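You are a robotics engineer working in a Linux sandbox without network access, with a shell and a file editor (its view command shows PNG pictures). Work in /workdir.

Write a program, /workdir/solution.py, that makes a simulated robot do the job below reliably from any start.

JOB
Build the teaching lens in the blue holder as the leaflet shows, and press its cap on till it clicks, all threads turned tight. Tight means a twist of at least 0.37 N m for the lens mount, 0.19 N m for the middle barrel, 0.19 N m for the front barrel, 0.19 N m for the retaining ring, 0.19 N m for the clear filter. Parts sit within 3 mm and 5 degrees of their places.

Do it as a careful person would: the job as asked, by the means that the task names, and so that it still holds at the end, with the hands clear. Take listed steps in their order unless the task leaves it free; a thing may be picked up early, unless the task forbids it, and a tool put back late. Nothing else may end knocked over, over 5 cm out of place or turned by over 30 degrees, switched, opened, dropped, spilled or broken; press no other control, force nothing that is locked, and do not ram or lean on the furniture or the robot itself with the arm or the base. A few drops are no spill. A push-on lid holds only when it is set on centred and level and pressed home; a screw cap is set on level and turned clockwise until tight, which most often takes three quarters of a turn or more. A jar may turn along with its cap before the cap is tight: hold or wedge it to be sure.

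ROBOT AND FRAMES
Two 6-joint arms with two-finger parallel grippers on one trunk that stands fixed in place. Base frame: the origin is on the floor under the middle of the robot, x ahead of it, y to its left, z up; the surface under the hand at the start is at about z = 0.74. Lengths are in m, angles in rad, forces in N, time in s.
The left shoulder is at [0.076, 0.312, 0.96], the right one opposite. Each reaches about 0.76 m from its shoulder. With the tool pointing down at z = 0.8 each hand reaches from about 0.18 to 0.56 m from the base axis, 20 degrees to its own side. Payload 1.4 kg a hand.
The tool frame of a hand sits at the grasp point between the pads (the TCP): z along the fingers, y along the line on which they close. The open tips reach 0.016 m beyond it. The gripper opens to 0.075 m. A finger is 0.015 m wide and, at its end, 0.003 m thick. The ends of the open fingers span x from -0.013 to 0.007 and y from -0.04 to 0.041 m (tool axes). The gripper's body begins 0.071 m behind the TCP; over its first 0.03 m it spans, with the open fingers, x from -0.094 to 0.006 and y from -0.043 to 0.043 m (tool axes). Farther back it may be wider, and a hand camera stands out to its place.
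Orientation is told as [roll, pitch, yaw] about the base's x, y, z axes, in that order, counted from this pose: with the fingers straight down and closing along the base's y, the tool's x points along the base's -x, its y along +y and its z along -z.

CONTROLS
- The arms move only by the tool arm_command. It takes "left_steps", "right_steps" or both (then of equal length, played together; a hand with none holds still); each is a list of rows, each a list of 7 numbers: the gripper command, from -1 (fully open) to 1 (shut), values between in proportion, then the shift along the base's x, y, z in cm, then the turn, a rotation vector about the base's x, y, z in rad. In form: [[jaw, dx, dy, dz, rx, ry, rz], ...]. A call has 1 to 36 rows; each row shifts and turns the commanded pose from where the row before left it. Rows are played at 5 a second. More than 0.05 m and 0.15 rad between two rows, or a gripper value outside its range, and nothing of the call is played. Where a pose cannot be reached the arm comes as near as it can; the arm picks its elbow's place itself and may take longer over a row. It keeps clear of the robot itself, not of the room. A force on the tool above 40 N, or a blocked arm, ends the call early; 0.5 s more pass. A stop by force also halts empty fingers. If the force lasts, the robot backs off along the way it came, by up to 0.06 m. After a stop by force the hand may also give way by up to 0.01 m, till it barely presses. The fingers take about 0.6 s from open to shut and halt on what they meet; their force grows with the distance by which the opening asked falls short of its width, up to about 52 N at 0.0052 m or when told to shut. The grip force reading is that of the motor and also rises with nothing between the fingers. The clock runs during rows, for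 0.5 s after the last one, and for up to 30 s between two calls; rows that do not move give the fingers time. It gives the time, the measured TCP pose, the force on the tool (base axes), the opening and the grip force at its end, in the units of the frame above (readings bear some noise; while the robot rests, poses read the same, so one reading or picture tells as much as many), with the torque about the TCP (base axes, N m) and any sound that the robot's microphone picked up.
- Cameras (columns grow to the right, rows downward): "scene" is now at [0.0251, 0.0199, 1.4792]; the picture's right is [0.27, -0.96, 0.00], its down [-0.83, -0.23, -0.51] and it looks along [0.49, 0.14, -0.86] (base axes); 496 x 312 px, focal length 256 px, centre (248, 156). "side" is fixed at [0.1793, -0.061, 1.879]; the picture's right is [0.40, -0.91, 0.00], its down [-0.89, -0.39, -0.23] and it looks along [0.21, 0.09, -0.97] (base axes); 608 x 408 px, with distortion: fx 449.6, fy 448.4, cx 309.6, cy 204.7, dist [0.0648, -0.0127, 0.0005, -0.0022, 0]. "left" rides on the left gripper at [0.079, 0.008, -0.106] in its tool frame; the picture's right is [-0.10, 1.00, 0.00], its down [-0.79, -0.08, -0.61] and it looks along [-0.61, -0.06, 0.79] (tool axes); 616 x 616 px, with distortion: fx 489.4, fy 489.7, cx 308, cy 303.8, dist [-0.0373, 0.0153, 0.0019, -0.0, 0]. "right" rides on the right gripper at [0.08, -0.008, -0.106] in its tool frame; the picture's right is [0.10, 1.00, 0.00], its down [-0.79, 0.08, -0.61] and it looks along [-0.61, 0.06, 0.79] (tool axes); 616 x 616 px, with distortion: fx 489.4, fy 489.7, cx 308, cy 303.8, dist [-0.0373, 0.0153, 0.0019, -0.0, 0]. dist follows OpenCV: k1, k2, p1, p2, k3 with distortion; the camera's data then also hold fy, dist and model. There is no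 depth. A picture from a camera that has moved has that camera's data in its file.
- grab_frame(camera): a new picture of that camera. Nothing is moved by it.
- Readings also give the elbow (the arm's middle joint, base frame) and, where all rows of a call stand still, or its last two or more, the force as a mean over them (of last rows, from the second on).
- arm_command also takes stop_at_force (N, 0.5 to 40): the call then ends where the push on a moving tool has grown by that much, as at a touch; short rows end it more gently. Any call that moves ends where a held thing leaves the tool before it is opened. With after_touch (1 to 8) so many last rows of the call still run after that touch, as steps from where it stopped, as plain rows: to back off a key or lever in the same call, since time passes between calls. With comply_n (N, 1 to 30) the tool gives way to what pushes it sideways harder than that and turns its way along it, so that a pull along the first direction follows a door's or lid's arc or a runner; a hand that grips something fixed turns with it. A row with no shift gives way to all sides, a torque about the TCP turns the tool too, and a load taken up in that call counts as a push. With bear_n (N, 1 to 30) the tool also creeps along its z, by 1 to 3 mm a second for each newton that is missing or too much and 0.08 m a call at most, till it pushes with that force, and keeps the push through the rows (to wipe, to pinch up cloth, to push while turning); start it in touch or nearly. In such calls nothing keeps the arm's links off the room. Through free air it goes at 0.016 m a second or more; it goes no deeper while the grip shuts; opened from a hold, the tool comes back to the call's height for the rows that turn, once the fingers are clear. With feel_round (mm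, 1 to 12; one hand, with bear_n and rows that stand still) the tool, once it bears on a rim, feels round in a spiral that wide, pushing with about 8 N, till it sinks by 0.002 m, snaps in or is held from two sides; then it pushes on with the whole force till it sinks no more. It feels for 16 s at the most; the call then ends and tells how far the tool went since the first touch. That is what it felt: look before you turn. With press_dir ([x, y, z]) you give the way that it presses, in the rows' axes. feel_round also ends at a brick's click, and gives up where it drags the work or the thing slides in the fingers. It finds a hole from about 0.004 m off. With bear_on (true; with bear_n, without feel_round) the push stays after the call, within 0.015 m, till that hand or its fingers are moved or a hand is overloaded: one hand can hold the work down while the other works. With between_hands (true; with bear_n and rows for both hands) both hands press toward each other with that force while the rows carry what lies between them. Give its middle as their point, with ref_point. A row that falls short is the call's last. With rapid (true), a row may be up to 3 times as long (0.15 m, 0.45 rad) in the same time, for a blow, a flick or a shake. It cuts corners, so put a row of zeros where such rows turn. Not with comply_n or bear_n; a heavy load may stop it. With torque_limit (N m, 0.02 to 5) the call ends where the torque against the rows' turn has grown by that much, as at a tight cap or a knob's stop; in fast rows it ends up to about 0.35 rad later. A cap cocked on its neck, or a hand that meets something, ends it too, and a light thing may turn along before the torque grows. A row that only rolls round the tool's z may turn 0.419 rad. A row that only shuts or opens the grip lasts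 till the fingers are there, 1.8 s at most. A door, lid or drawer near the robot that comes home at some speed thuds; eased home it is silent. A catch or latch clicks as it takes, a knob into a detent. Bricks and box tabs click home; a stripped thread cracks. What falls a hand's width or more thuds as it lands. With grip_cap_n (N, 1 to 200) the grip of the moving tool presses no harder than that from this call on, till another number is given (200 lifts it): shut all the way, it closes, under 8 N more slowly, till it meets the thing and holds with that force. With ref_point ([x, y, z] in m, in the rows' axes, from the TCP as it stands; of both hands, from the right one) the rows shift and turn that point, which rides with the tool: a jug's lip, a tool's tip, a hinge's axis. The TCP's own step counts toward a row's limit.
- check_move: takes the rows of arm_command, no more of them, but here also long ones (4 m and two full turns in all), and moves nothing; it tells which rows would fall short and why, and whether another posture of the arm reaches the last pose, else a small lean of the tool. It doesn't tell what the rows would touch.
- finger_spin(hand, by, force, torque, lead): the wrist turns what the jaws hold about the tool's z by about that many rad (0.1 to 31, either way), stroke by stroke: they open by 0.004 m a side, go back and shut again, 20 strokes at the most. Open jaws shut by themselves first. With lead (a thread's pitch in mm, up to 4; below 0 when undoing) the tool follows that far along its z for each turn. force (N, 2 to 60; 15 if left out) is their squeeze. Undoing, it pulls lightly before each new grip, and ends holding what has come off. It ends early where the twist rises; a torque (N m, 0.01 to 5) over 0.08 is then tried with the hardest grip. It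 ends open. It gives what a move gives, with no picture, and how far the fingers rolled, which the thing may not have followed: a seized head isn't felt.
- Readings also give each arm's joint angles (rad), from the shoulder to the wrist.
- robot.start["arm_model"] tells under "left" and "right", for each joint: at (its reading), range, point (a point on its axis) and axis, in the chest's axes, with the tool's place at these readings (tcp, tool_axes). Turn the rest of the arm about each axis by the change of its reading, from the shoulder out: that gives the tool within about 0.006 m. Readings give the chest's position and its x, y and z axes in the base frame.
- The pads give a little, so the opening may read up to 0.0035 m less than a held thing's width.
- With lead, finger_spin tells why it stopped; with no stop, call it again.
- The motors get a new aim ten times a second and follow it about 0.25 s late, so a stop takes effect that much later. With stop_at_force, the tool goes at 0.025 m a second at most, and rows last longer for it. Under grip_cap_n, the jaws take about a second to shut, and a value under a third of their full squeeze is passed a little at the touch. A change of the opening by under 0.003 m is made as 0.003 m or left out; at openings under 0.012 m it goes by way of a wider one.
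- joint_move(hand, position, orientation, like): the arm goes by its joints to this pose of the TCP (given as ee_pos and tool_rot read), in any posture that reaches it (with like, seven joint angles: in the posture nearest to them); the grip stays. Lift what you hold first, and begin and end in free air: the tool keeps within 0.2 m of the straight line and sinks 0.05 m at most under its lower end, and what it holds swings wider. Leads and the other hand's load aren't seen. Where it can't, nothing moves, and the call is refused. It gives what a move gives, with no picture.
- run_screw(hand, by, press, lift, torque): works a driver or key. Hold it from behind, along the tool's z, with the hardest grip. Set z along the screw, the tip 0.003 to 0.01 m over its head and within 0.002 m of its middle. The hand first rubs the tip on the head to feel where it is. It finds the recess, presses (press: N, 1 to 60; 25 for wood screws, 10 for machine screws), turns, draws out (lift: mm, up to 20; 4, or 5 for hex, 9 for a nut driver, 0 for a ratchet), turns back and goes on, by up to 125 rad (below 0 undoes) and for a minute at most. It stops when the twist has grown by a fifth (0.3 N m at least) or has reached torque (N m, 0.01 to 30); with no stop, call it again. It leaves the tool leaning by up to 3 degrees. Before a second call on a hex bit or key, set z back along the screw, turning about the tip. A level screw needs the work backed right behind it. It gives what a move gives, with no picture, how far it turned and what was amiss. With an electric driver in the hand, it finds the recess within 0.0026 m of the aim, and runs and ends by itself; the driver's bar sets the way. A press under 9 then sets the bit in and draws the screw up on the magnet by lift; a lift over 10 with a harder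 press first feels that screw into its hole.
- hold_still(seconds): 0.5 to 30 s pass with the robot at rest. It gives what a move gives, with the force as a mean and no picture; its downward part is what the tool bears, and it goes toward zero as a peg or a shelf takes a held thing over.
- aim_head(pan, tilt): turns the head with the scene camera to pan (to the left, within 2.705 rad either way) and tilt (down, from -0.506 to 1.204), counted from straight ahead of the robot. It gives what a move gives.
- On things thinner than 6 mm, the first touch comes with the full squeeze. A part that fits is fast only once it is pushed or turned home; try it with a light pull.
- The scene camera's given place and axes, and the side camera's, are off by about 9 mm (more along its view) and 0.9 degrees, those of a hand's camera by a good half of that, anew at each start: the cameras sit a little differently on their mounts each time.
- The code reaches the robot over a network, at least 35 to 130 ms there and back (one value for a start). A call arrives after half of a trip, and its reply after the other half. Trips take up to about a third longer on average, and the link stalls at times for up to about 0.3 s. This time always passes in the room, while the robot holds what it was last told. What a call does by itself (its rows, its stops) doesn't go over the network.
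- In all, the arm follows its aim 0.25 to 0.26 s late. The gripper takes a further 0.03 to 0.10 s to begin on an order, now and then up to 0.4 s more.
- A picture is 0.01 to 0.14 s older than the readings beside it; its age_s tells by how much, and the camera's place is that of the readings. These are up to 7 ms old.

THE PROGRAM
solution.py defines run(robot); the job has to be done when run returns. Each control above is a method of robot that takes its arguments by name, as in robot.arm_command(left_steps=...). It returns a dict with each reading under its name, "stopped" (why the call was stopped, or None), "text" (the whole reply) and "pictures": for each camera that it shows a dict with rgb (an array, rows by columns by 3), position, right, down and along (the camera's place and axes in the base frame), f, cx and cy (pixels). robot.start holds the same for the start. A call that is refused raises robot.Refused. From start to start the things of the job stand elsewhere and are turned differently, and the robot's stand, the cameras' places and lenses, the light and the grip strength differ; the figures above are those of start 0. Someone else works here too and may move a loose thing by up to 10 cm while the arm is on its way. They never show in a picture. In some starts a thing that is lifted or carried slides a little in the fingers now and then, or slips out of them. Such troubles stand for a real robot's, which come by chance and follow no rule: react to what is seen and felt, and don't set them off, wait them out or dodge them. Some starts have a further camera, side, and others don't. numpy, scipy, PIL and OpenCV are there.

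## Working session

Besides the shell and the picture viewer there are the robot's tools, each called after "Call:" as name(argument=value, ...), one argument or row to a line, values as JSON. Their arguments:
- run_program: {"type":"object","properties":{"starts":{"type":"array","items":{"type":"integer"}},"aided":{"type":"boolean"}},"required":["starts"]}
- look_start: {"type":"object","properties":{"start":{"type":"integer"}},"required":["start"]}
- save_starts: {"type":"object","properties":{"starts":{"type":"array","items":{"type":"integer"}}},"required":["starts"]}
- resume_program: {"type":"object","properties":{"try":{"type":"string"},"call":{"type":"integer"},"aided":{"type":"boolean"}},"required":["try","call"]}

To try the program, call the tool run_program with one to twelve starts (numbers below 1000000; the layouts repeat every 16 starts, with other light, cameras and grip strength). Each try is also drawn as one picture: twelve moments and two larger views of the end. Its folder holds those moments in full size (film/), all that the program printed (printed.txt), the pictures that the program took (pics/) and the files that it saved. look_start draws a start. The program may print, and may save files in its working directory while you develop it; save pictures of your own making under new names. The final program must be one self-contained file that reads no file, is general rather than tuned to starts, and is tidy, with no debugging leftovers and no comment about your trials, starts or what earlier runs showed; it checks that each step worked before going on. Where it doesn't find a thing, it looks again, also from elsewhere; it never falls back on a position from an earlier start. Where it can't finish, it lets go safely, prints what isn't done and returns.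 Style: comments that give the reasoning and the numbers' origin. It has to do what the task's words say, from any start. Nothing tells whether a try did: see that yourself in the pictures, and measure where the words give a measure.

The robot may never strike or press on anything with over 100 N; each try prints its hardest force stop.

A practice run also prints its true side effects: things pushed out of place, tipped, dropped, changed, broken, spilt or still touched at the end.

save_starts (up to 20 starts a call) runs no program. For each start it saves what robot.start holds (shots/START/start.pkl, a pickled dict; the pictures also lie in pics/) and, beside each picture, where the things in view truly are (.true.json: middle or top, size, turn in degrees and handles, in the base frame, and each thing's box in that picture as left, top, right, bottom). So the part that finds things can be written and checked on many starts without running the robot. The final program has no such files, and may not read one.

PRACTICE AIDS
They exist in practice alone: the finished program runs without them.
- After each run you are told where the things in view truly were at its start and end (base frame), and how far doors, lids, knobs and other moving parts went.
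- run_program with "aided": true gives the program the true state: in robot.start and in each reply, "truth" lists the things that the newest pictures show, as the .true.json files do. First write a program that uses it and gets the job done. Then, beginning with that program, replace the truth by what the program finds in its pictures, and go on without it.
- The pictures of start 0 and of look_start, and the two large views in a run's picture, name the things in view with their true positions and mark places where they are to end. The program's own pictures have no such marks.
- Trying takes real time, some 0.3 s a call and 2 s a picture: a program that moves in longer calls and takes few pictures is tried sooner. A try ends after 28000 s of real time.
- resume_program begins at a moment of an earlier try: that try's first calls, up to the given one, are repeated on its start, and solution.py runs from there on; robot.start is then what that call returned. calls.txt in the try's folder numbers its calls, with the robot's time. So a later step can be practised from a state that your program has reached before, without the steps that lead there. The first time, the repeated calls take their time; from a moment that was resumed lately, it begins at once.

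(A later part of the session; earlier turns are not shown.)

```bash
cd /workdir; cat src/c_vision.py
```

```text
# ----------------------------------------------------------------------------------------------
# Finding a known shape in a picture
# ----------------------------------------------------------------------------------------------

class View:
    """One picture with its lens. Points are in the camera's frame (right, down, along)."""

    def __init__(self, picture):
        self.rgb = picture["rgb"]
        self.rows, self.columns = self.rgb.shape[:2]
        self.f = np.array([picture["f"], picture.get("fy", picture["f"])], float)
        self.centre = np.array([picture["cx"], picture["cy"]], float)
        self.dist = np.array(picture.get("dist", np.zeros(5)), float)
        u, _, v = np.linalg.svd(np.column_stack([picture["right"], picture["down"], picture["along"]]))
        self.given = np.array(picture["position"], float), u @ v
        self.smooth = cv2.GaussianBlur(self.rgb.astype(np.float32), (0, 0), 0.6)
        self.blocked = np.zeros((self.rows, self.columns), np.uint8)
        # Edge direction as a doubled-angle vector of length 0..1, so that faint and strong edges of
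        # either polarity count alike. The square root evens out the grain; 0.07 is its slope.
        root = cv2.GaussianBlur(np.sqrt(self.smooth + 4), (0, 0), 0.8)
        gx, gy = cv2.Sobel(root, cv2.CV_32F, 1, 0) / 8, cv2.Sobel(root, cv2.CV_32F, 0, 1) / 8
        xx, xy, yy = (gx * gx).mean(2), (gx * gy).mean(2), (gy * gy).mean(2)
        self.directions = np.dstack([xx - yy, 2 * xy]) / (xx + yy + 0.07 ** 2)[..., None]

    def project(self, X):
        x, y = X[..., 0] / X[..., 2], X[..., 1] / X[..., 2]
        k1, k2, p1, p2, k3 = self.dist
        r = np.minimum(x * x + y * y, 2.0)
        gain = 1 + r * (k1 + r * (k2 + r * k3))
        return np.stack([x * gain + 2 * p1 * x * y + p2 * (r + 2 * x * x),
                         y * gain + 2 * p2 * x * y + p1 * (r + 2 * y * y)], -1) * self.f + self.centre

    def rays(self, pixels):
        K = np.array([[self.f[0], 0, self.centre[0]], [0, self.f[1], self.centre[1]], [0, 0, 1]])
        flat = cv2.undistortPoints(np.array(pixels, float).reshape(-1, 1, 2), K, self.dist).reshape(-1, 2)
        return np.column_stack([flat, np.ones(len(flat))])

    def trace(self, X, tangents):
        """Pixels and unit normals of edge points, and which of them the picture shows."""
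        pixels = self.project(X)
        t = self.project(X + 1e-4 * tangents) - pixels
        normals = np.column_stack([t[:, 1], -t[:, 0]]) / (np.linalg.norm(t, axis=1)[:, None] + 1e-12)
        return pixels, normals, self.shows(pixels) & (X[:, 2] > 0.02)

    def shows(self, pixels):
        ok = np.all((pixels > 4) & (pixels < [self.columns - 5, self.rows - 5]), axis=1)
        column, row = pixels[ok].round().astype(int).T
        ok[ok] = self.blocked[row, column] == 0
        return ok

    def block(self, X, grow):
        """Marks the convex hull of these points, and grow pixels around it, as hidden."""
        X = X[X[:, 2] > 0.01]
        if len(X) > 2:
            hull = cv2.convexHull(self.project(X).clip(-5000, 5000).round().astype(np.int32))
            cv2.fillConvexPoly(self.blocked, hull, 1)
            cv2.polylines(self.blocked, [hull], True, 1, 2 * grow + 1)

    def best_shift(self, pixels, normals, reach):
        """The shift, within reach pixels, at which the edge directions agree best, and its score."""
        field = cv2.copyMakeBorder(self.directions, reach, reach, reach, reach, cv2.BORDER_CONSTANT)
        size = 2 * reach + 1
        score = np.zeros((size, size), np.float32)
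        for (column, row), (nx, ny) in zip(pixels.round().astype(int), normals):
            window = field[row:row + size, column:column + size]
            score += (nx * nx - ny * ny) * window[..., 0] + 2 * nx * ny * window[..., 1]
        row, column = np.unravel_index(score.argmax(), score.shape)
        return score[row, column] / len(pixels), np.array([column - reach, row - reach], float)

    def nearest_edges(self, pixels, normals, reach):
        """For each point, the way along its normal to the nearest edge and that edge's clarity 0..1."""
        steps = np.arange(-reach - 1, reach + 1.01, 0.5)
        line = pixels[:, None] + normals[:, None] * steps[None, :, None]
        along = np.column_stack([-normals[:, 1], normals[:, 0]])[:, None]
        profile = sum(cv2.remap(self.smooth, (line + along * k).astype(np.float32), None, cv2.INTER_CUBIC,
                                borderMode=cv2.BORDER_REPLICATE) for k in (-1.2, 0, 1.2)) / 3
        slope = np.sqrt(((profile[:, 2:] - profile[:, :-2]) ** 2).mean(2))
        contrast = slope[:, 1:-1] ** 2 / (4 * (profile[:, 2:-2].mean(2).clip(0) + 4))
        peak = (slope[:, 1:-1] >= slope[:, :-2]) & (slope[:, 1:-1] > slope[:, 2:])
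        clarity = peak * contrast / (contrast + 0.15 ** 2)
        steps = steps[2:-2]
        j = (clarity * np.exp(-0.5 * (steps / (0.6 * reach)) ** 2)).argmax(1)
        i = np.arange(len(j))
        a, b, c = slope[i, j], slope[i, j + 1], slope[i, j + 2]
        return steps[j] + 0.5 * np.clip(0.5 * (a - c) / np.minimum(a - 2 * b + c, -1e-6), -0.5, 0.5), clarity[i, j]

    def pixels_per_metre(self, X, normals):
        """How far an edge moves along its normal as its point X moves."""
        g = normals * self.f / X[:, 2:]
        return np.column_stack([g, -(g * X[:, :2]).sum(1) / X[:, 2]])


def hidden_by(rings, X, eye):
    """Which points X a shape's rings hide from the eye (all in the shape's frame). The rings are
    shrunk by half a millimetre, or they would hide their own chamfered edges."""
    d = eye - X
    dz = np.where(abs(d[:, 2]) < 1e-9, 1e-9, d[:, 2])
    a, b, c = (d[:, :2] ** 2).sum(1) + 1e-12, (d[:, :2] * X[:, :2]).sum(1), (X[:, :2] ** 2).sum(1)
    hidden = np.zeros(len(X), bool)
    for inner, outer, z0, z1 in (rings + [0.5, -0.5, 0.5, -0.5]) * MM:
        ta, tb = (z0 - X[:, 2]) / dz, (z1 - X[:, 2]) / dz
        t0, t1 = np.maximum(np.minimum(ta, tb), 0), np.minimum(np.maximum(ta, tb), 1)
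        near, first, last = ((a * t + 2 * b) * t + c for t in (np.clip(-b / a, t0, t1), t0, t1))
        hidden |= (t1 > t0) & (near < outer ** 2) & (np.maximum(first, last) > max(inner, 0) ** 2)
    return hidden


def edge_points(shape, view, foot, axis, gap=3.0):
    """Points about gap pixels apart on the edges that face the camera, with pixels and normals, the
    edges' numbers, and the share of such points that is in the picture and not blocked."""
    F = shape.warp @ frame_of(axis)
    eye = -np.linalg.solve(F, foot)
    density = view.f[0] / norm(foot + axis * shape.height / 2) / gap
    azimuth, distance = math.atan2(eye[1], eye[0]), math.hypot(eye[0], eye[1])
    rows = []
    for number, edge in enumerate(shape.edges):
        r, z = edge[0] * MM, edge[1] * MM
        if len(edge) == 2:
            n = max(12, int(2 * math.pi * r * density))
            t = azimuth + (np.arange(n) + 0.5) * 2 * math.pi / n
            rows.append(np.column_stack([r * np.cos(t), r * np.sin(t), np.full(n, z),
                                         -np.sin(t), np.cos(t), np.zeros(n), np.full(n, number)]))
        elif distance > 1.3 * r:
            length = edge[2] * MM - z
            n = max(1, int(length * density * distance / norm(eye)))
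            for t in azimuth + np.array([-1, 1]) * math.acos(r / distance):
                rows.append([[r * math.cos(t), r * math.sin(t), z + length * (k + 0.5) / n, 0, 0, 1, number]
                             for k in range(n)])
    rows = np.vstack(rows)
    rows = rows[~hidden_by(shape.rings, rows[:, :3], eye)]
    X = rows[:, :3] @ F.T + foot
    pixels, normals, ok = view.trace(X, rows[:, 3:6] @ F.T)
    return X[ok], pixels[ok], normals[ok], rows[ok, 6].astype(int), ok.mean() if len(ok) else 0.0


class Fit:
    """A shape's pose in the camera's frame. information: the inverse covariance of the foot's place
    and of the axis's lean (about the x and y of frame_of). score: 0..1, how much of the edge was
    found. share: how much of it is in view. evidence: grows with the length of edge found beyond the
    0.35 that a wrong shape gets by chance, so a plain shape does not win over a richer one."""

    def __init__(self, foot, axis, information, matches, share):
        self.foot, self.axis, self.information, self.share = foot, axis, information, share
        self.score, self.evidence = float(matches.mean()), float((matches - 0.35).sum())


def refine(shape, view, foot, axis, lean=0.03):
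    """Draws a pose that is a few pixels off onto the edges (robust Gauss-Newton)."""
    first_foot, first_axis = foot, axis
    prior = np.array([1 / 0.01 ** 2] * 3 + [1 / lean ** 2] * 2)
    for reach in (5, 4, 3, 3, 2, 2, 2):
        X, pixels, normals, _, share = edge_points(shape, view, foot, axis)
        if len(X) < 15:
            return None
        way, clarity = view.nearest_edges(pixels, normals, reach)
        g, F = view.pixels_per_metre(X, normals), frame_of(axis)[:, :2]
        J = np.column_stack([g, np.cross(X - foot, g) @ F])
        back, step = np.r_[first_foot - foot, F.T @ np.cross(axis, first_axis)], np.zeros(5)
        for _ in range(4):
            weight = 0.5 * clarity / (1 + ((way - J @ step) / (0.3 * reach)) ** 2) ** 2
            information = (J.T * weight) @ J
            step = np.linalg.solve(information + np.diag(prior), J.T @ (weight * way) + prior * back)
        foot, axis = foot + step[:3], rot(F @ step[3:]) @ axis
    return Fit(foot, axis, information, clarity * np.exp(-0.5 * ((way - J @ step) / 0.7) ** 2), share)


def find(shape, view, foot, axis, reach, depth, lean=0.03):
    """Looks for a shape within reach pixels and a share depth of its distance from a guessed pose."""
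    guesses, middle = [], foot + axis * shape.height / 2
    # One step in distance moves the outline by about a pixel and a half.
    count = int(min(4, depth * shape.radius * view.f[0] / norm(middle) / 1.5 + 0.5))
    for scale in 1 + depth * np.arange(-count, count + 1) / max(count, 1):
        X, pixels, normals, _, _ = edge_points(shape, view, middle * scale - middle + foot, axis, 5)
        if len(X) >= 10:
            score, shift = view.best_shift(pixels, normals, reach)
            ray = view.rays(view.project(middle) + shift)[0]
            swing = rot(between(middle / norm(middle), ray / norm(ray)))
            guesses.append((score, swing @ (middle * scale - middle + foot), swing @ axis))
    guesses.sort(key=lambda guess: -guess[0])
    fits = [refine(shape, view, foot, axis, lean) for _, foot, axis in guesses[:3]]
    return max(filter(None, fits), key=lambda fit: fit.score, default=None)


def hull_points(shape, foot, axis):
    t = np.linspace(0, 2 * math.pi, 24, endpoint=False)
    circles = [np.column_stack([r * np.cos(t), r * np.sin(t), np.full(24, z)])
               for _, r, z0, z1 in shape.rings * MM for z in (z0, z1)]
    return np.vstack(circles) @ frame_of(axis).T + foot


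def tone(shape, view, foot, axis):
    """The colour just inside a shape's outline against that of the table just outside, which
    cancels light and colour cast: log ratios of green, of red to green, of green to blue, and of
    green in the middle of the top. The table is the brighter half of what lies around."""
    corners = cv2.convexHull(view.project(hull_points(shape, foot, axis)).astype(np.float32))[:, 0]
    outline = np.vstack([corners + (np.roll(corners, 1, 0) - corners) * t for t in (0, 0.33, 0.67)])
    centre, top = corners.mean(0), view.project(foot + axis * shape.height)
    middle = top + np.vstack([(outline - centre) * scale for scale in (0.15, 0.3)])
    samples = []
    for pixels in (centre + (outline - centre) * 0.93, centre + (outline - centre) * 1.25, middle):
        columns, rows = pixels[view.shows(pixels)].round().astype(int).T
        if len(rows) < 5:
            return np.full(4, 9.0)
        samples.append(view.smooth[rows, columns] + 8)
    wall, around, middle = samples
    table = np.median(around[around[:, 1] >= np.median(around[:, 1])], 0)
    red, green, blue = np.log(np.median(wall, 0) / table)
    return np.array([green, red - green, green - blue, math.log(np.median(middle[:, 1]) / table[1])])


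def has_colour(part, view, foot, axis):
    """Metal and glass mirror their surroundings, so brightness counts for less than hue."""
    return norm(np.nan_to_num(tone(part.shape, view, foot, axis) - part.colour) * [1, 1.8, 2.2, 0.6]) < 0.85


def in_work_area(place):
    return WORK_X[0] < place[0] < WORK_X[1] and WORK_Y[0] < place[1] < WORK_Y[1]


def on_table(view, camera, pixel, height):
    """The foot (camera frame) of an upright thing whose point at this height shows at the pixel;
    None if that lies outside the work area or too far off to tell parts apart."""
    eye, axes = camera
    ray = view.rays(pixel)[0]
    drop = -(axes @ ray)[2]
    if drop < 0.1:
        return None
    foot = ray * (eye[2] - TABLE - height) / drop - axes[2] * height
    return foot if norm(foot) < 0.45 and in_work_area(eye + axes @ foot) else None


def identify(things, view, camera, pixel, depth):
    """Which of these things stands on the table within about 3 cm of a pixel: (thing, fit) or None."""
    up, found = camera[1][2], []
    for thing in things:
        shape = thing.shape
        foot = on_table(view, camera, pixel, shape.height / 2)
        if foot is None:
            continue
        X, pixels, normals, _, _ = edge_points(shape, view, foot, up, 6)
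        if len(X) < 10:
            continue
        score, shift = view.best_shift(pixels, normals, int(0.036 * view.f[0] / norm(foot)))
        foot = on_table(view, camera, pixel + shift, shape.height / 2)
        if score > 0.25 and foot is not None and has_colour(thing, view, foot, up):
            fit = find(shape, view, foot, up, 6, depth)
            if fit is not None and fit.score > 0.42 and has_colour(thing, view, fit.foot, fit.axis):
                found.append((thing, fit))
    return max(found, key=lambda pair: pair[1].evidence, default=None)


def sightings(things, view, camera, depth):
    """Tries these things wherever the unblocked part of a picture is rich in edges. Yields
    (thing, fit) for each that shows nearly whole."""
    things, tried = list(things), np.zeros_like(view.blocked)
    edges = np.linalg.norm(view.directions, axis=2)
    for _ in range(60):
        busy = cv2.GaussianBlur(cv2.resize(edges * (view.blocked == 0), None, fx=0.25, fy=0.25,
                                           interpolation=cv2.INTER_AREA), (0, 0), 3) * (tried[::4, ::4] == 0)
        _, peak, _, (column, row) = cv2.minMaxLoc(busy)
        if peak < 0.22 or not things:
            return
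        pixel = np.array([4 * column + 2, 4 * row + 2])
        found = identify(things, view, camera, pixel, depth)
        if found is None:
            cv2.circle(tried, tuple(pixel.tolist()), 30, 1, -1)
            continue
        thing, fit = found
        view.block(hull_points(thing.shape, fit.foot, fit.axis), 4)
        if fit.share > 0.85:
            things.remove(thing)
            yield found


# The hand cameras' nominal mounts in the tool frame, and a finger's outline (mm; y from its pad) as
# those cameras show it.
MOUNT = {side: (np.array([0.0796, 0.0078 * s, -0.1063]), Rotation.from_matrix(
    np.array([[-0.0976 * s, 0.9952, 0], [-0.7868, -0.077 * s, -0.6124], [-0.6095, -0.06 * s, 0.7906]]).T
).as_matrix()) for side, s in SIDES.items()}
FINGER = np.array([[7.55, 19.97, -47.0], [6.73, 6.86, -13.48], [6.03, 2.42, 14.89],
                   [4.76, 0, 15.16], [-7.93, 0, 14.57], [-34.57, 0, -24.0]]) * MM
FINGER_EDGES = [(0, 1, 14), (1, 2, 8), (2, 3, 2), (3, 4, 5), (4, 5, 22)]  # corners, points on the edge
FINGER_HULLS = [np.array(hull) * MM for hull in (
    [(6, 2.5, 15), (5, 0, 15.2), (-8, 0, 14.6), (-8, 2.5, 14.6), (6.7, 7, -13.5), (6.7, 0, -13.5), (-27.5, 0, -13.5)],
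    [(6.7, 7, -13.5), (6.7, 0, -13.5), (-27.5, 0, -13.5), (8, 26, -60), (8, 0, -60), (-60, 0, -60)])]
WIDE_OPEN = 0.075
MOUNT_SPREAD = np.array([0.005] * 3 + [0.006] * 3)  # m, rad: "a good half" of 9 mm and 0.9 degrees


def mount_with(side, error):
    place, axes = MOUNT[side]
    return place + error[:3], rot(error[3:]) @ axes


def measure_mount(side, views):
    """The camera's true place on its gripper, from the outline of the open fingers. Returns the
    mount's error and its covariance."""
    points, tangents = [], []
    for mirror in ([1, 1, 1], [1, -1, 1]):
        for a, b, n in FINGER_EDGES:
            t = np.linspace(0.1, 0.9, n)[:, None]
            points.append((FINGER[a] * (1 - t) + FINGER[b] * t + [0, WIDE_OPEN / 2, 0]) * mirror)
            tangents.append(np.tile((FINGER[b] - FINGER[a]) / norm(FINGER[b] - FINGER[a]) * mirror, (n, 1)))
    points, tangents = np.vstack(points), np.vstack(tangents)

    def outline(view, error):
        place, axes = mount_with(side, error)
        X = (points - place) @ axes
        pixels, normals, ok = view.trace(X, tangents @ axes)
        g = view.pixels_per_metre(X, normals) @ axes.T
        return pixels[ok], normals[ok], -np.column_stack([g, np.cross(points - place, g)])[ok]

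    axes, guesses = MOUNT[side][1], []
    for view in views:
        view.blocked[:] = 0
        for depth in np.arange(-0.02, 0.021, 0.005):
            error = np.r_[axes[:, 2] * depth, 0, 0, 0]
            score, shift = view.best_shift(*outline(view, error)[:2], 60)
            error[:3] -= axes[:, :2] @ (shift / view.f) * 0.135  # the fingers' distance
            guesses.append((score, error))
    error = max(guesses, key=lambda guess: guess[0])[1]
    for reach in (8, 6, 4, 3, 2, 2, 2):
        found = []
        for view in views:
            pixels, normals, J = outline(view, error)
            found.append((J, *view.nearest_edges(pixels, normals, reach)))
        J, way, clarity = (np.concatenate(column) for column in zip(*found))
        step = np.zeros(6)
        for _ in range(4):
            weight = clarity / (1 + ((way - J @ step) / (0.4 * reach)) ** 2) ** 2 / len(views)
            information = (J.T * weight) @ J
            step = np.linalg.solve(information + np.diag(MOUNT_SPREAD ** -2),
                                   J.T @ (weight * way) - error / MOUNT_SPREAD ** 2)
        error = error + step
    # Neighbouring edge points share their errors, so only a fifth of the information is counted.
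    return error, np.linalg.inv(0.2 * information + np.diag(MOUNT_SPREAD ** -2))


def block_gripper(view, mount, opening):
    place, axes = mount
    for mirror in ([1, 1, 1], [1, -1, 1]):
        for hull in FINGER_HULLS:
            view.block(((hull + [0, opening / 2, 0]) * mirror - place) @ axes, 5)
    rail = np.array([[x, y, z] for y in (-0.08, 0.08) for x, z in ((0.008, -0.054), (0.008, -0.13))])
    view.block((rail - place) @ axes, 5)
```

```bash
cd /workdir; cat src/d_rig.py src/e_hand.py
```

```text
# ----------------------------------------------------------------------------------------------
# Calibration: where the hands and the things truly are
# ----------------------------------------------------------------------------------------------

class Rig:
    """The motors' readings are degrees off, so one Kalman filter learns both arms' errors together
    with the places of the things on the table, from every picture of a hand camera. Per arm: joint
    zeros, camera mount, shift and turn of the arm's foot, sag of the four loaded joints, and a small
    slack (play, whatever else is left) that holds only near the posture of the last picture."""

    ZEROS, MOUNT, FOOT, SAG, SLACK = (np.arange(a, b) for a, b in ((0, 6), (6, 12), (12, 18), (18, 22), (22, 28)))
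    SLACK_SPREAD = np.array([0.0006, 0.0009, 0.0006, 0.002, 0.002, 0.002])

    def __init__(self):
        spread = np.r_[[0.045] * 6, MOUNT_SPREAD, 0.015, 0.008, 0.008, [0.012] * 3,
                       0.0015, 0.0015, 0.005, 0.005, self.SLACK_SPREAD]
        mean = np.zeros(28)
        mean[self.SAG] = 0.0014, 0, 0.007, 0.006  # rad per N m
        self.x = np.r_[mean, mean, np.zeros(2 * len(THINGS))]
        self.C = np.diag(np.r_[spread, spread, np.ones(2 * len(THINGS))] ** 2)
        self.first = {"left": 0, "right": 28}
        self.last_posture = {side: np.zeros(6) for side in SIDES}

    def slots(self, thing):
        return 56 + 2 * THINGS.index(thing) + np.arange(2)

    def place(self, thing):
        return np.r_[self.x[self.slots(thing)], TABLE]

    def reset(self, slots, mean, covariance):
        self.x[slots] = mean
        self.C[slots, :] = self.C[:, slots] = 0
        self.C[np.ix_(slots, slots)] = covariance

    def put(self, thing, place, spread):
        self.reset(self.slots(thing), place[:2], np.eye(2) * spread ** 2)

    def mount(self, side):
        return mount_with(side, self.x[self.first[side] + self.MOUNT])

    def slack_share(self, side, q):
        return math.exp(-norm(q - self.last_posture[side]) / 0.6)

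    def chain(self, side, q):
        """The arm's chain at the motor angles q, its loads, and the tool's true pose."""
        x = self.x[self.first[side]:]
        loads = Chain(side, q).loads()[1:5]
        chain = Chain(side, q + x[self.ZEROS] + np.r_[0, x[self.SAG] * loads, 0])
        foot, slack = x[self.FOOT], x[self.SLACK] * self.slack_share(side, q)
        lean, origin = rot(foot[3:]), shoulder(side)
        return chain, loads, origin + lean @ (chain.p - origin) + foot[:3] + slack[:3], rot(slack[3:]) @ lean @ chain.R

    def tool(self, side, q):
        return self.chain(side, q)[2:]

    def motors_for(self, side, p, R):
        """The motor angles that bring the tool truly to p, R; None where it can't get there."""
        x, origin = self.x[self.first[side]:], shoulder(side)
        foot, q, sag, slack = x[self.FOOT], None, np.zeros(6), np.zeros(6)
        lean = rot(foot[3:])
        for _ in range(2):
            if q is not None:
                slack = x[self.SLACK] * self.slack_share(side, q)
            q = inverse(side, origin + lean.T @ (p - slack[:3] - foot[:3] - origin), lean.T @ rot(-slack[3:]) @ R)
            if q is None:
                return None
            q = q - x[self.ZEROS]
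            sag[1:5] = x[self.SAG] * Chain(side, q - sag).loads()[1:5]
            q = q - sag
        return q

    def new_posture(self, side, q):
        """Before a picture: the slack is forgotten as far as the arm has moved. Any move at all may
        take up the gears' play anew."""
        keep = self.slack_share(side, q) * (0.8 if norm(q - self.last_posture[side]) > 0.001 else 1)
        slots = self.first[side] + self.SLACK
        self.x[slots] *= keep
        self.C[slots, :] *= keep
        self.C[:, slots] *= keep
        self.C[slots, slots] += (1 - keep ** 2) * self.SLACK_SPREAD ** 2
        self.last_posture[side] = q

    def camera(self, side, q):
        """The camera's true pose, and how it (shift, turn) depends on the filter's state."""
        chain, loads, p, R = self.chain(side, q)
        place, axes = self.mount(side)
        eye, first = p + R @ place, self.first[side]
        joints = chain.jacobian(chain.p + chain.R @ place)
        J = np.zeros((6, len(self.x)))
        J[:, first + self.ZEROS] = joints
        J[:, first + self.SAG] = joints[:, 1:5] * loads
        J[:, first + self.MOUNT] = np.kron(np.eye(2), R)
        for slots, pivot in ((self.FOOT, shoulder(side)), (self.SLACK, p)):
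            J[:, first + slots] = np.block([[np.eye(3), -skew(eye - pivot)], [np.zeros((3, 3)), np.eye(3)]])
        return eye, R @ axes, J

    def expect(self, side, q, thing):
        """Foot and axis of an upright thing in the camera's frame, and their dependence on the state."""
        eye, axes, J = self.camera(side, q)
        ray = self.place(thing) - eye
        G = np.vstack([axes.T @ (skew(ray) @ J[3:] - J[:3]), -frame_of(axes[2])[:, :2].T @ axes.T @ J[3:]])
        G[:3, self.slots(thing)] = axes.T[:, :2]
        return axes.T @ ray, axes[2], G

    def learn(self, side, q, thing, fit, height):
        """Takes in a fit whose edges lie about this high above the foot, unless it contradicts what
        is known (chi-square over 30 with five degrees of freedom)."""
        F, middle = frame_of(fit.axis)[:, :2], fit.foot + fit.axis * height
        # Besides the grain, the shapes are good to about 0.15 mm, 0.3 % in size and 0.25 degrees.
        floor = np.diag([0.00015 ** 2] * 3 + [0.0045 ** 2] * 2)
        floor[:3, :3] += np.outer(middle, middle) * 0.003 ** 2
        lever = np.eye(5)
        lever[:3, 3:] = skew(fit.axis * height) @ F
        noise = np.linalg.inv(0.3 * fit.information + np.diag([1e2] * 3 + [1] * 2)) + lever @ floor @ lever.T
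        before = self.x.copy()
        for _ in range(2):
            foot, axis, G = self.expect(side, q, thing)
            miss = np.r_[fit.foot - foot, F.T @ np.cross(axis, fit.axis)] + G @ (self.x - before)
            spread = np.linalg.inv(G @ self.C @ G.T + noise)
            gain = self.C @ G.T @ spread
            self.x = before + gain @ miss
        if miss @ spread @ miss > 30:
            self.x = before
            return False
        self.C = self.C - gain @ G @ self.C
        self.C = (self.C + self.C.T) / 2
        return True


# ----------------------------------------------------------------------------------------------
# Moving a hand
# ----------------------------------------------------------------------------------------------

STIFFNESS = np.array([85.0, 85, 85, 10, 10, 10])  # N m per rad by which a joint trails its command


class Trouble(Exception):
    """A step did not go as it should."""


class Hand:
    """One arm, moved in true coordinates. Rows count from the last commanded pose, so that pose is
    kept track of (in the motors' terms); bias is what is added to make up for the joints' friction."""

    def __init__(self, job, side):
        self.job, self.rig, self.side = job, job.rig, side
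        self.command = self.reading()
        self.bias = np.zeros(6)
        self.jaw = -1.0
        self.load = None  # the part in the fingers
        self.grasp = None  # its foot and axis in the tool's frame

    def read(self, name):
        return np.array(self.job.last[f"{self.side}_{name}"])

    def reading(self):
        return self.read("ee_pos"), Rotation.from_euler("xyz", self.read("tool_rot")).as_matrix() @ DOWN

    def joints(self):
        """The pose reading is less noisy than the joint readings, so the angles are taken from it."""
        q = inverse(self.side, *self.reading())
        return self.read("joint angles")[[0, 1, 3, 4, 5, 6]] if q is None else q

    def pose(self):
        return self.rig.tool(self.side, self.joints())

    def reaches(self, p, R, elbow=0.5):
        return in_range(self.rig.motors_for(self.side, p, R), elbow)

    def send(self, rows, **options):
        """Returns why these rows were not played to their end, or None."""
        reply = self.job.call("arm_command", **{f"{self.side}_steps": [[float(v) for v in row] for row in rows]},
                              **options)
        return reply["stopped"] or next((key for key in reply if "out of reach" in key), None)

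    def play(self, poses, push=0.0, **options):
        """Plays these true poses, one a row, pressing down with push newtons: each joint is asked
        on by as much as it yields to that force. Returns why the arm stopped early, or None."""
        steps, (p0, R0) = [], self.command
        q0 = inverse(self.side, p0, R0)
        for p, R in poses:
            q = self.rig.motors_for(self.side, p, R)
            if q is None:
                raise Trouble(f"the {self.side} hand can't reach {p.round(3)}")
            chain = Chain(self.side, q)
            chain = Chain(self.side, q - chain.jacobian(chain.p)[2] * push / STIFFNESS)
            p, R = chain.p + self.bias[:3], rot(self.bias[3:]) @ chain.R
            # Joints that go faster than 0.15 rad a row leave the arm swaying when the call ends.
            steps += line(p0, R0, p, R, 0.048, 0.145, 1 if q0 is None else np.abs(q - q0).max() / 0.15)
            p0, R0, q0 = p, R, q
        while steps:
            batch, steps = [self.command] + steps[:36], steps[36:]
            rows = [[self.jaw, *(100 * (b[0] - a[0])), *rotvec(b[1] @ a[1].T)] for a, b in zip(batch, batch[1:])]
            self.command, why = batch[-1], self.send(rows, **options)
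            if why:
                self.job.resync()
                return why
        return None

    def move(self, poses, push=0.0):
        why = self.play(poses, push)
        if why:
            raise Trouble(why)

    def go(self, p, R, step=0.012):
        self.move(line(*self.pose(), p, R, step, 0.12) + [(p, R)])

    def settle(self, p, R, point=np.zeros(3), within=0.0004, tries=3):
        """Goes to a pose nearby and corrects the command till this point of the tool rests in place."""
        if norm(self.pose()[0] - p) > 0.003:
            self.move([(p, R)] * 2)
        for _ in range(tries):
            now, axes = self.pose()
            miss, lean = p + R @ point - now - axes @ point, rotvec(R @ axes.T)
            if norm(miss[:2]) < within and abs(miss[2]) < 2 * within + 0.0004 and norm(lean) < 20 * within:
                return
            self.bias += 0.8 * np.r_[miss - np.cross(lean, R @ point), lean]
            self.move([(p, R)] * 2)

    def set_jaws(self, opening):
        self.jaw = jaw_command(opening)
        if self.send([[self.jaw, 0, 0, 0, 0, 0, 0]]):
            self.job.resync()

    def grip(self, part, foot):
        """Shuts the fingers on an upright part; on rubber only by 2.5 mm, or it would go oval."""
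        self.set_jaws(2 * part.wall - 0.0025 if part.soft else 0)
        p, R = self.pose()
        self.load, self.grasp = part, (R.T @ (foot - p), R[2])
        if abs(self.read("opening") - 2 * part.wall) > 0.005:
            raise Trouble(f"the fingers did not shut on the {part.name} as they should")

    def let_go(self):
        """Takes the push off, so that the hand does not spring, and opens the fingers."""
        self.bias = np.zeros(6)
        self.play([self.pose()] * 2)
        self.set_jaws(jaw_gap(self.load))
        self.load = None

    def held(self):
        """Foot and axis of the part in the fingers."""
        p, R = self.pose()
        return p + R @ self.grasp[0], R @ self.grasp[1]

    def pose_to_hold(self, foot, yaw):
        """The tool pose that has the held part upright with its foot at this place."""
        R = aim(0, 0.4)
        R = rot(between(R @ self.grasp[1], UP)) @ R
        R = turn(yaw - yaw_of(R)) @ R
        return foot - R @ self.grasp[0], R


def jaw_command(opening):
    return 1 - 2 * opening / WIDE_OPEN


def jaw_gap(part):
    """The opening with which to come at a part: 6.5 mm to spare on either side."""
    return min(WIDE_OPEN, 2 * part.wall + 0.013)


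def line(p0, R0, p1, R1, step, angle, count=1):
    """Poses on the straight way from one pose to another, without the first."""
    w = rotvec(R1 @ R0.T)
    n = max(1, math.ceil(max(norm(p1 - p0) / step, norm(w) / angle, count)))
    return [(p0 + (p1 - p0) * k / n, rot(w * k / n) @ R0) for k in range(1, n + 1)]
```

```bash
cd /workdir; cat src/f_plan.py src/g_bench.py src/h_planner.py
```

```text
# ----------------------------------------------------------------------------------------------
# Keeping clear of things
# ----------------------------------------------------------------------------------------------

FLOOR = TABLE + 0.044  # the top of the tallest part: hands travel above it, whatever stands there
STAND_FRONT, STAND_TOP = 0.175, 0.86  # the robot's own stand
PAD = np.array([-0.001, 0, 0.008])  # the middle of the fingers' ends: a held part's axis goes through it
# Cross-sections of a finger in mm: z, x from, x to, thickness.
FINGER_SECTIONS = [(15, -8, 6, 3), (8, -13, 6, 4), (0, -18, 6.5, 5), (-7, -23, 6.5, 6), (-14, -28, 7, 7.5),
                   (-24, -35, 7, 11.5), (-35, -43, 7, 15.5), (-47, -60, 8, 20), (-60, -94, 8, 26), (-71, -94, 8, 26)]
FINGER_POINTS = np.array([(x, y, z) for z, x0, x1, thick in FINGER_SECTIONS for y in (0, thick)
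                          for x in np.linspace(x0, x1, 2 + int((x1 - x0) / 14))]) * MM
# Balls (x, y, z, radius; mm) that cover the rails, the gripper's body, the camera and its stalk.
BODY_BALLS = np.array([(x, y, -78, 10) for x in (-88, -58, -28, 0) for y in (-36, -12, 12, 36)]
                      + [(-44, 0, z, 33) for z in (-100, -130, -160, -190)]
                      + [(x, 0, -106, 9) for x in (0, 15, 30, 45, 60)] + [(82, 0, -107, 24)]) * MM


def tip_depth(tilt):
    """How far the fingers' lowest corner lies below PAD."""
    corners = FINGER[2:5] - PAD
    return float(np.max(corners[:, 0] * math.sin(tilt) + corners[:, 2] * math.cos(tilt)))


def grip_pose(part, foot, yaw, tilt):
    R = aim(yaw, tilt)
    return foot + UP * (part.tip + tip_depth(tilt)) - R @ PAD, R


def hand_balls(side, p, R, opening, load=None):
    """Balls (x, y, z, radius) that cover the hand, the forearm and what is held (points in the
    tool's frame)."""
    finger = FINGER_POINTS + [0, opening / 2, 0]
    points = np.vstack([finger, finger * [1, -1, 1]] + ([] if load is None else [load]))
    balls = np.vstack([np.column_stack([points, np.zeros(len(points))]), BODY_BALLS])
    balls[:, :3] = balls[:, :3] @ R.T + p
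    q = inverse(side, p, R)
    if q is None:
        return balls
    chain = Chain(side, q)
    elbow, wrist, last = chain.points[2:5]
    motor = last + 0.06 * SIDES[side] * chain.axes[4]
    arm = [motor] + [wrist + (elbow - wrist) * k / 6 for k in range(7)]
    return np.vstack([balls, np.column_stack([arm, np.full(len(arm), 0.045)])])


def gap_to_posts(balls, posts):
    """The least distance to upright cylinders (x, y, radius, top); negative inside."""
    if not len(posts):
        return 1.0
    posts = np.array(posts)
    out = np.hypot(balls[:, :1] - posts[:, 0], balls[:, 1:2] - posts[:, 1]) - posts[:, 2]
    over = balls[:, 2:3] - posts[:, 3]
    distance = np.where((out > 0) & (over > 0), np.hypot(out, over), np.maximum(out, over))
    return float((distance - balls[:, 3:]).min())


def gap_to_stand(balls):
    return float((np.maximum(balls[:, 0] - STAND_FRONT, balls[:, 2] - STAND_TOP) - balls[:, 3]).min())


def lowest(balls):
    return float((balls[:, 2] - balls[:, 3]).min())


# ----------------------------------------------------------------------------------------------
# Looking
# ----------------------------------------------------------------------------------------------

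class Bench:
    """What is known of the table, and the looking that keeps it up to date."""

    def __init__(self, robot):
        self.robot, self.last = robot, robot.start
        self.rig = Rig()
        self.hands = {side: Hand(self, side) for side in SIDES}
        self.loose = {}  # the parts whose place on the table is known, with the score of the last fit
        self.built = []
        self.stack = HOLDER.shape
        self.heard = ""

    def call(self, name, **arguments):
        reply = getattr(self.robot, name)(**arguments)
        self.heard += str(reply.get("heard", ""))
        if "clock" in reply:
            self.last = reply
        return reply

    def resync(self):
        """A stop sets the commands of both arms to their measured poses."""
        for hand in self.hands.values():
            hand.command, hand.bias = hand.reading(), np.zeros(6)

    def picture(self, hand):
        """A view from the hand at rest. Its pose is taken from the same readings that steer the
        arm, since the place given with the picture differs from them by a millimetre."""
        view = View(self.call("grab_frame", camera=hand.side)["pictures"][hand.side])
        view.q = hand.joints()
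        self.rig.new_posture(hand.side, view.q)
        return view

    def shape_of(self, thing):
        return self.stack if thing is HOLDER else thing.shape

    def block_hand(self, hand, view):
        place, axes = self.rig.mount(hand.side)
        view.blocked[:] = 0
        block_gripper(view, (place, axes), float(hand.read("opening")))
        if hand.load:
            view.block((hull_points(hand.load.shape, *hand.grasp) - place) @ axes, 4)

    def measure_load(self, hand, view):
        """Finds the part between the fingers, farther afield if it has slid."""
        part, (place, axes) = hand.load, self.rig.mount(hand.side)
        opening, shape = float(hand.read("opening")), part.shape
        if part.soft:
            shape = shape.squashed(axes[1], min(1.0, opening / (2 * part.wall)))
        view.blocked[:] = 0
        foot, axis = axes.T @ (hand.grasp[0] - place), axes.T @ hand.grasp[1]
        fits = [find(shape, view, foot, axis, 14, 0.03, 0.06)]
        if fits[0] is None or fits[0].score < 0.5:
            fits += [find(shape, view, foot, rot(axes[1] * swing) @ axis, 50, 0.1, 0.1) for swing in (-0.15, 0, 0.15)]
        fit = max(filter(None, fits), key=lambda fit: fit.score, default=None)
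        say('  load', part.name, fit and ('score %.2f' % fit.score, len(fits), ((place + axes @ fit.foot - hand.grasp[0]) * 1e3).round(1).tolist(), np.degrees(np.cross(hand.grasp[1], axes @ fit.axis)).round(1).tolist()))  # DEV
        if fit is None or fit.score < 0.35 or opening < 1.2 * part.wall:
            raise Trouble(f"the {part.name} is not in the fingers")
        hand.grasp = place + axes @ fit.foot, axes @ fit.axis

    def take_in(self, hand, view, thing, fit):
        X = edge_points(self.shape_of(thing), view, fit.foot, fit.axis)[0]
        return len(X) > 0 and self.rig.learn(hand.side, view.q, thing, fit, float(np.mean((X - fit.foot) @ fit.axis)))

    def look(self, hand, view=None, seen=(), only=None):
        """Finds the known things where they are expected, nearest first since they hide one
        another, and learns from them. Returns their fits, with those already seen."""
        view, seen, rig = view or self.picture(hand), dict(seen), self.rig
        self.block_hand(hand, view)
        eye = rig.camera(hand.side, view.q)[0]
        for thing in only or sorted([HOLDER, *self.loose], key=lambda thing: norm(rig.place(thing) - eye)):
            shape = self.shape_of(thing)
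            foot, axis, G = rig.expect(hand.side, view.q, thing)
            if foot[2] < 0.03 or norm(foot) > 0.45:
                continue
            X, _, _, _, share = edge_points(shape, view, foot, axis)
            if thing not in seen and len(X) > 30 and share > (0.2 if thing is HOLDER and self.built else 0.55):
                middle = X.mean(0)
                F = frame_of(middle / norm(middle))
                A = F.T @ np.hstack([np.eye(3), -skew(middle - foot) @ frame_of(axis)[:, :2]]) @ G
                doubt = 3 * np.sqrt(np.diag(A @ rig.C @ A.T)) / norm(middle)
                reach = int(np.clip(max(doubt[:2]) * view.f[0], 7, 100))
                fit = find(shape, view, foot, axis, reach, min(doubt[2], 0.1))
                if (fit is not None and fit.score > 0.4
                        and (reach < 20 or thing is HOLDER or has_colour(thing, view, fit.foot, fit.axis))
                        and self.take_in(hand, view, thing, fit)):
                    seen[thing] = fit
                elif share > 0.9 and thing in self.loose:
                    self.loose[thing] = 0.0
                if thing is HOLDER or thing not in seen: say('  seen' if thing in seen else '  MISS', thing.name, fit and ('score %.2f share %.2f' % (fit.score, share), ((fit.foot + fit.axis * ((middle - foot) @ axis) - foot - axis * ((middle - foot) @ axis)) * 1e3).round(1).tolist()))  # DEV
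            if thing in seen:
                foot, axis = seen[thing].foot, seen[thing].axis
                if thing in self.loose:
                    self.loose[thing] = max(self.loose[thing], seen[thing].score)
            view.block(hull_points(shape, foot, axis), 3)
        return seen

    def scan(self, hand, view=None):
        """Like look, but first tells the parts in the picture by shape and colour alone, so that
        new, moved and mistaken ones are put right. A doubtful fit, as on the leaflet's drawings,
        does not unseat a better one."""
        view, seen, rig = view or self.picture(hand), {}, self.rig
        self.block_hand(hand, view)
        view.block(hull_points(self.stack, *rig.expect(hand.side, view.q, HOLDER)[:2]), 4)
        eye, axes, _ = rig.camera(hand.side, view.q)
        wanted = [part for part in KIT if part not in self.built and part is not hand.load]
        for part, fit in list(sightings(wanted, view, (eye, axes), 0.03)):
            view.blocked[:] = 0
            if part in self.loose and self.take_in(hand, view, part, fit):
                seen[part] = fit
            elif fit.score > min(self.loose.get(part, 0.0), 0.6):
                foot = eye + axes @ fit.foot
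                beside = [other for other in self.loose if other is not part and norm(
                    (rig.place(other) - foot)[:2]) < 0.7 * (other.shape.radius + part.shape.radius)]
                if fit.score < min(0.6, max([self.loose[other] for other in beside], default=0.0)):
                    continue
                for other in beside:
                    del self.loose[other]
                say('  NEW', part.name, '%.2f' % fit.score, foot.round(3), 'was', self.loose.get(part), [o.name for o in beside] or '')  # DEV
                rig.put(part, foot, 0.02)
                self.loose[part] = fit.score
                if self.take_in(hand, view, part, fit):
                    seen[part] = fit
        return self.look(hand, view, seen)

    def height_on_lens(self, hand, view, part):
        """How high the part's foot is, and how much it leans, if it shows on the lens's axis."""
        self.block_hand(hand, view)
        base, up, _ = self.rig.expect(hand.side, view.q, HOLDER)
        fits = []
        for z in np.arange(part.seat, max(self.stack.height, part.seat) + 0.005, 0.004):
            shape = Shape(np.vstack([part.shape.rings, self.stack.rings - np.array([0, 0, z, z]) / MM]), part.shape.edges)
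            shape.radius, shape.height = part.shape.radius, part.shape.height
            fits.append(find(shape, view, base + up * z, up, 10, 0.0))
        fit = max(filter(None, fits), key=lambda fit: fit.evidence, default=None)
        if fit is None:
            return None
        # A picture tells directions better than distances: cut the ray to the part's top with the axis.
        top = fit.foot + fit.axis * part.shape.height
        A = np.column_stack([up, -top / norm(top)])
        solution = np.linalg.lstsq(A, -base, rcond=None)[0]
        aside, lean = norm(A @ solution + base), norm(between(up, fit.axis))
        say('  on lens', part.name, 'score %.2f z %.1f aside %.1f lean %.1f depth %.1f' % (fit.score, (solution[0] - part.shape.height) * 1e3, aside * 1e3, math.degrees(lean), (norm(top) - solution[1]) * 1e3))  # DEV
        return (solution[0] - part.shape.height, lean) if fit.score > 0.4 and aside < 0.004 else None


# ----------------------------------------------------------------------------------------------
# Planning ways and grips
# ----------------------------------------------------------------------------------------------

PARK = {side: (np.array([0.24, 0.52 * s, 0.96]), aim(0.6 * s, 0)) for side, s in SIDES.items()}
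RELAY_TILTS = np.arange(0.35, 1.2, 0.08)


def lens_height(part):
    """The height of the lens when it is this part's turn."""
    return max([HOLDER.shape.height] + [p.seat + p.shape.height for p in KIT[:KIT.index(part)]])


def clear_height(side, p, R):
    """How far a gripping pose has to rise for the hand and its part to be above all parts."""
    return FLOOR + 0.014 - min(TABLE, lowest(hand_balls(side, p, R, WIDE_OPEN)))


class Planner(Bench):
    def posts(self, without=(), top=0.0):
        """What stands on the table, as upright cylinders; the lens at least as tall as top."""
        x, y, _ = self.rig.place(HOLDER)
        posts = [(x, y, 0.044, TABLE + 0.024), (x, y, 0.03, TABLE + max(top, self.stack.height))]
        posts += [(x, y + d, 0.016, TABLE + 0.009) for d in (-0.055, 0.055)]  # the holder's two tabs
        return posts + [(*self.rig.place(part)[:2], part.shape.radius, TABLE + part.shape.height)
                        for part in self.loose if part not in without]

    def travel_gap(self, hand, p, R):
        load = hull_points(hand.load.shape, *hand.grasp)[::2] if hand.load else None
        balls = hand_balls(hand.side, p, R, 2 * hand.load.wall if hand.load else WIDE_OPEN, load)
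        return min(gap_to_posts(balls, self.posts()[1:2]), gap_to_stand(balls), lowest(balls) - FLOOR + 0.006)

    def route(self, hand, start, goal):
        """Corners of a way above the parts and clear of the lens, the lowest that there is. It
        keeps 18 mm off, less only near an end that is itself nearer."""
        ends = [(p, self.travel_gap(hand, p, R) - 0.002) for p, R in (start, goal)]

        def raised(p, R, z, back):
            p = np.r_[p[:2], max(p[2], z)] - heading(bearing(hand.side, p)) * back
            for _ in range(20):
                if hand.reaches(p, R):
                    break
                p = p - heading(bearing(hand.side, p)) * 0.005
            return p, R

        def free(corners):
            for a, b in zip([start] + corners, corners):
                for p, R in line(*a, *b, 0.012, 0.1):
                    need = min([0.018] + [gap + 0.2 * norm(p - end) for end, gap in ends])
                    if self.travel_gap(hand, p, R) < need or not hand.reaches(p, R, 0.36):
                        return False
            return True

        if free([goal]):
            return [goal]
        for back in (0, 0.08, 0.16):
            for z in np.arange(max(0.82, min(start[0][2], goal[0][2])), 1.02, 0.02):
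                for first, second in {(back, back), (back, 0), (0, back)}:
                    corners = [raised(*start, z, first), raised(*goal, z, second), goal]
                    if free(corners):
                        return corners
        return None

    def travel(self, hand, p, R):
        """Moves a hand through free air. Only one arm works at a time; the other waits aside."""
        other = self.hands["left" if hand.side == "right" else "right"]
        if p is not PARK[hand.side][0] and norm(other.pose()[0] - PARK[other.side][0]) > 0.06:
            self.travel(other, *PARK[other.side])
        start = hand.pose()
        corners = self.route(hand, start, (p, R))
        if corners is None:
            raise Trouble(f"no free way for the {hand.side} hand to {p.round(3)}")
        hand.bias = np.zeros(6)
        poses = []
        for a, b in zip([start] + corners, corners):
            poses += line(*a, *b, 0.03, 0.12) + [b]  # a still row, so that the corner isn't cut
        hand.move(poses + [(p, R)])

    def viewpoint(self, hand, target, yaw, tilt, distance):
        """The tool pose from which the target shows in the free upper part of the picture."""
        R = aim(yaw, tilt)
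        place, axes = self.rig.mount(hand.side)
        ray = axes @ [0, -0.33, 1]
        return target - R @ (place + ray / norm(ray) * distance), R

    def go_to_see(self, hand, target, swing=0.0, tilt=-0.3, distance=0.34):
        """Brings the camera to look at a place, as steeply as the arm allows. False if it can't."""
        hand.jaw = -1.0
        for tilt in np.arange(tilt, 0.75, 0.1):
            pose = self.viewpoint(hand, target, bearing(hand.side, target) + swing, tilt, distance)
            if hand.reaches(*pose) and self.travel_gap(hand, *pose) > 0.03 and self.route(hand, hand.pose(), pose):
                self.travel(hand, *pose)
                return True
        return False

    def grip_gap(self, hand, part, foot, yaw, tilt, posts):
        """The room around the open hand on its way down to a part; negative if it's out of reach."""
        p, R = grip_pose(part, foot, yaw, tilt)
        if not (hand.reaches(p, R, 0.55) and hand.reaches(p + UP * clear_height(hand.side, p, R), R, 0.45)):
            return -1.0
        balls = hand_balls(hand.side, p, R, jaw_gap(part))
        # The arm is modelled more coarsely than the fingers, so stand and lens get a wider berth.
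        return min(gap_to_stand(balls) - 0.005, lowest(balls[balls[:, 3] > 0]) - TABLE,
                   gap_to_posts(balls[balls[:, 3] > 0], posts[1:2]) - 0.005,
                   *(gap_to_posts(balls + [0, 0, z, 0], posts) for z in (0, 0.015)))

    def best_grip(self, hand, part, foot, tilts, posts, room=0.003):
        """(cost, yaw, tilt) of the best way to take a part, or None. Wanted: 12 mm of room, the
        first of the tilts, and the hand in line with the arm."""
        grips = []
        for rank, tilt in enumerate(tilts):
            for swing in sorted(np.arange(-1.5, 1.51, 0.15), key=abs):
                cost = 0.2 * abs(swing) + 0.1 * rank
                if grips and cost >= min(grips)[0]:
                    break
                yaw = bearing(hand.side, foot) + swing
                gap = self.grip_gap(hand, part, foot, yaw, tilt, posts)
                if gap > room:
                    grips.append((cost + 100 * max(0.0, 0.012 - gap), yaw, tilt))
        return min(grips, default=None)

    def building_tilts(self, part):
        """Tilts with which the left hand can bring this part onto the lens and turn it there."""
        hand, place = self.hands["left"], self.rig.place(HOLDER)
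        swing = 0.6 if part.fit == "thread" else 0
        for tilt in np.arange(0.42, 0.7, 0.04):
            if all(hand.reaches(*grip_pose(part, place + UP * (lens_height(part) + 0.015), bearing("left", place) + s,
                                           tilt), 0.65) for s in (-swing, swing)):
                break
        return [tilt, tilt + 0.05, tilt + 0.1]

    def relay_grips(self, part, posts, room=0.003):
        """(cost, yaw, tilt, side) for each hand that can take the part at all, the best first."""
        foot = self.rig.place(part)
        grips = [(self.best_grip(hand, part, foot, RELAY_TILTS, posts, room), side) for side, hand in self.hands.items()]
        return sorted((*grip, side) for grip, side in grips if grip)

    def free_spot(self, hand, part, tilt):
        """A place and yaw where this hand can set the part down, such that the left one can take it
        up when its turn comes. It keeps to x < 0.56, well in front of the leaflet."""
        left, now, then = self.hands["left"], self.posts([part]), self.posts([part], lens_height(part))
        spots = []
        for x in np.arange(0.28, 0.56, 0.02):
            for y in np.arange(-0.2, 0.6, 0.02):
                spot = np.array([x, y, TABLE])
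                room = gap_to_posts(np.array([[x, y, TABLE, part.shape.radius]]), now)
                far = max(norm((spot - shoulder(side))[:2]) for side in ("left", hand.side))
                if room > 0.018 and far < 0.55:
                    spots.append((norm(spot - self.rig.place(part)) * 0.5 + 2 * max(0.0, far - 0.47)
                                  + 6 * max(0.0, 0.05 - room), x, y))
        tilts = self.building_tilts(part)[:1]
        for _, x, y in sorted(spots):
            spot = np.array([x, y, TABLE])
            down = self.best_grip(hand, part, spot, [tilt], now, 0.008)
            if down and self.best_grip(left, part, spot, tilts, then, 0.008):
                return spot, down[1]
        return None
```

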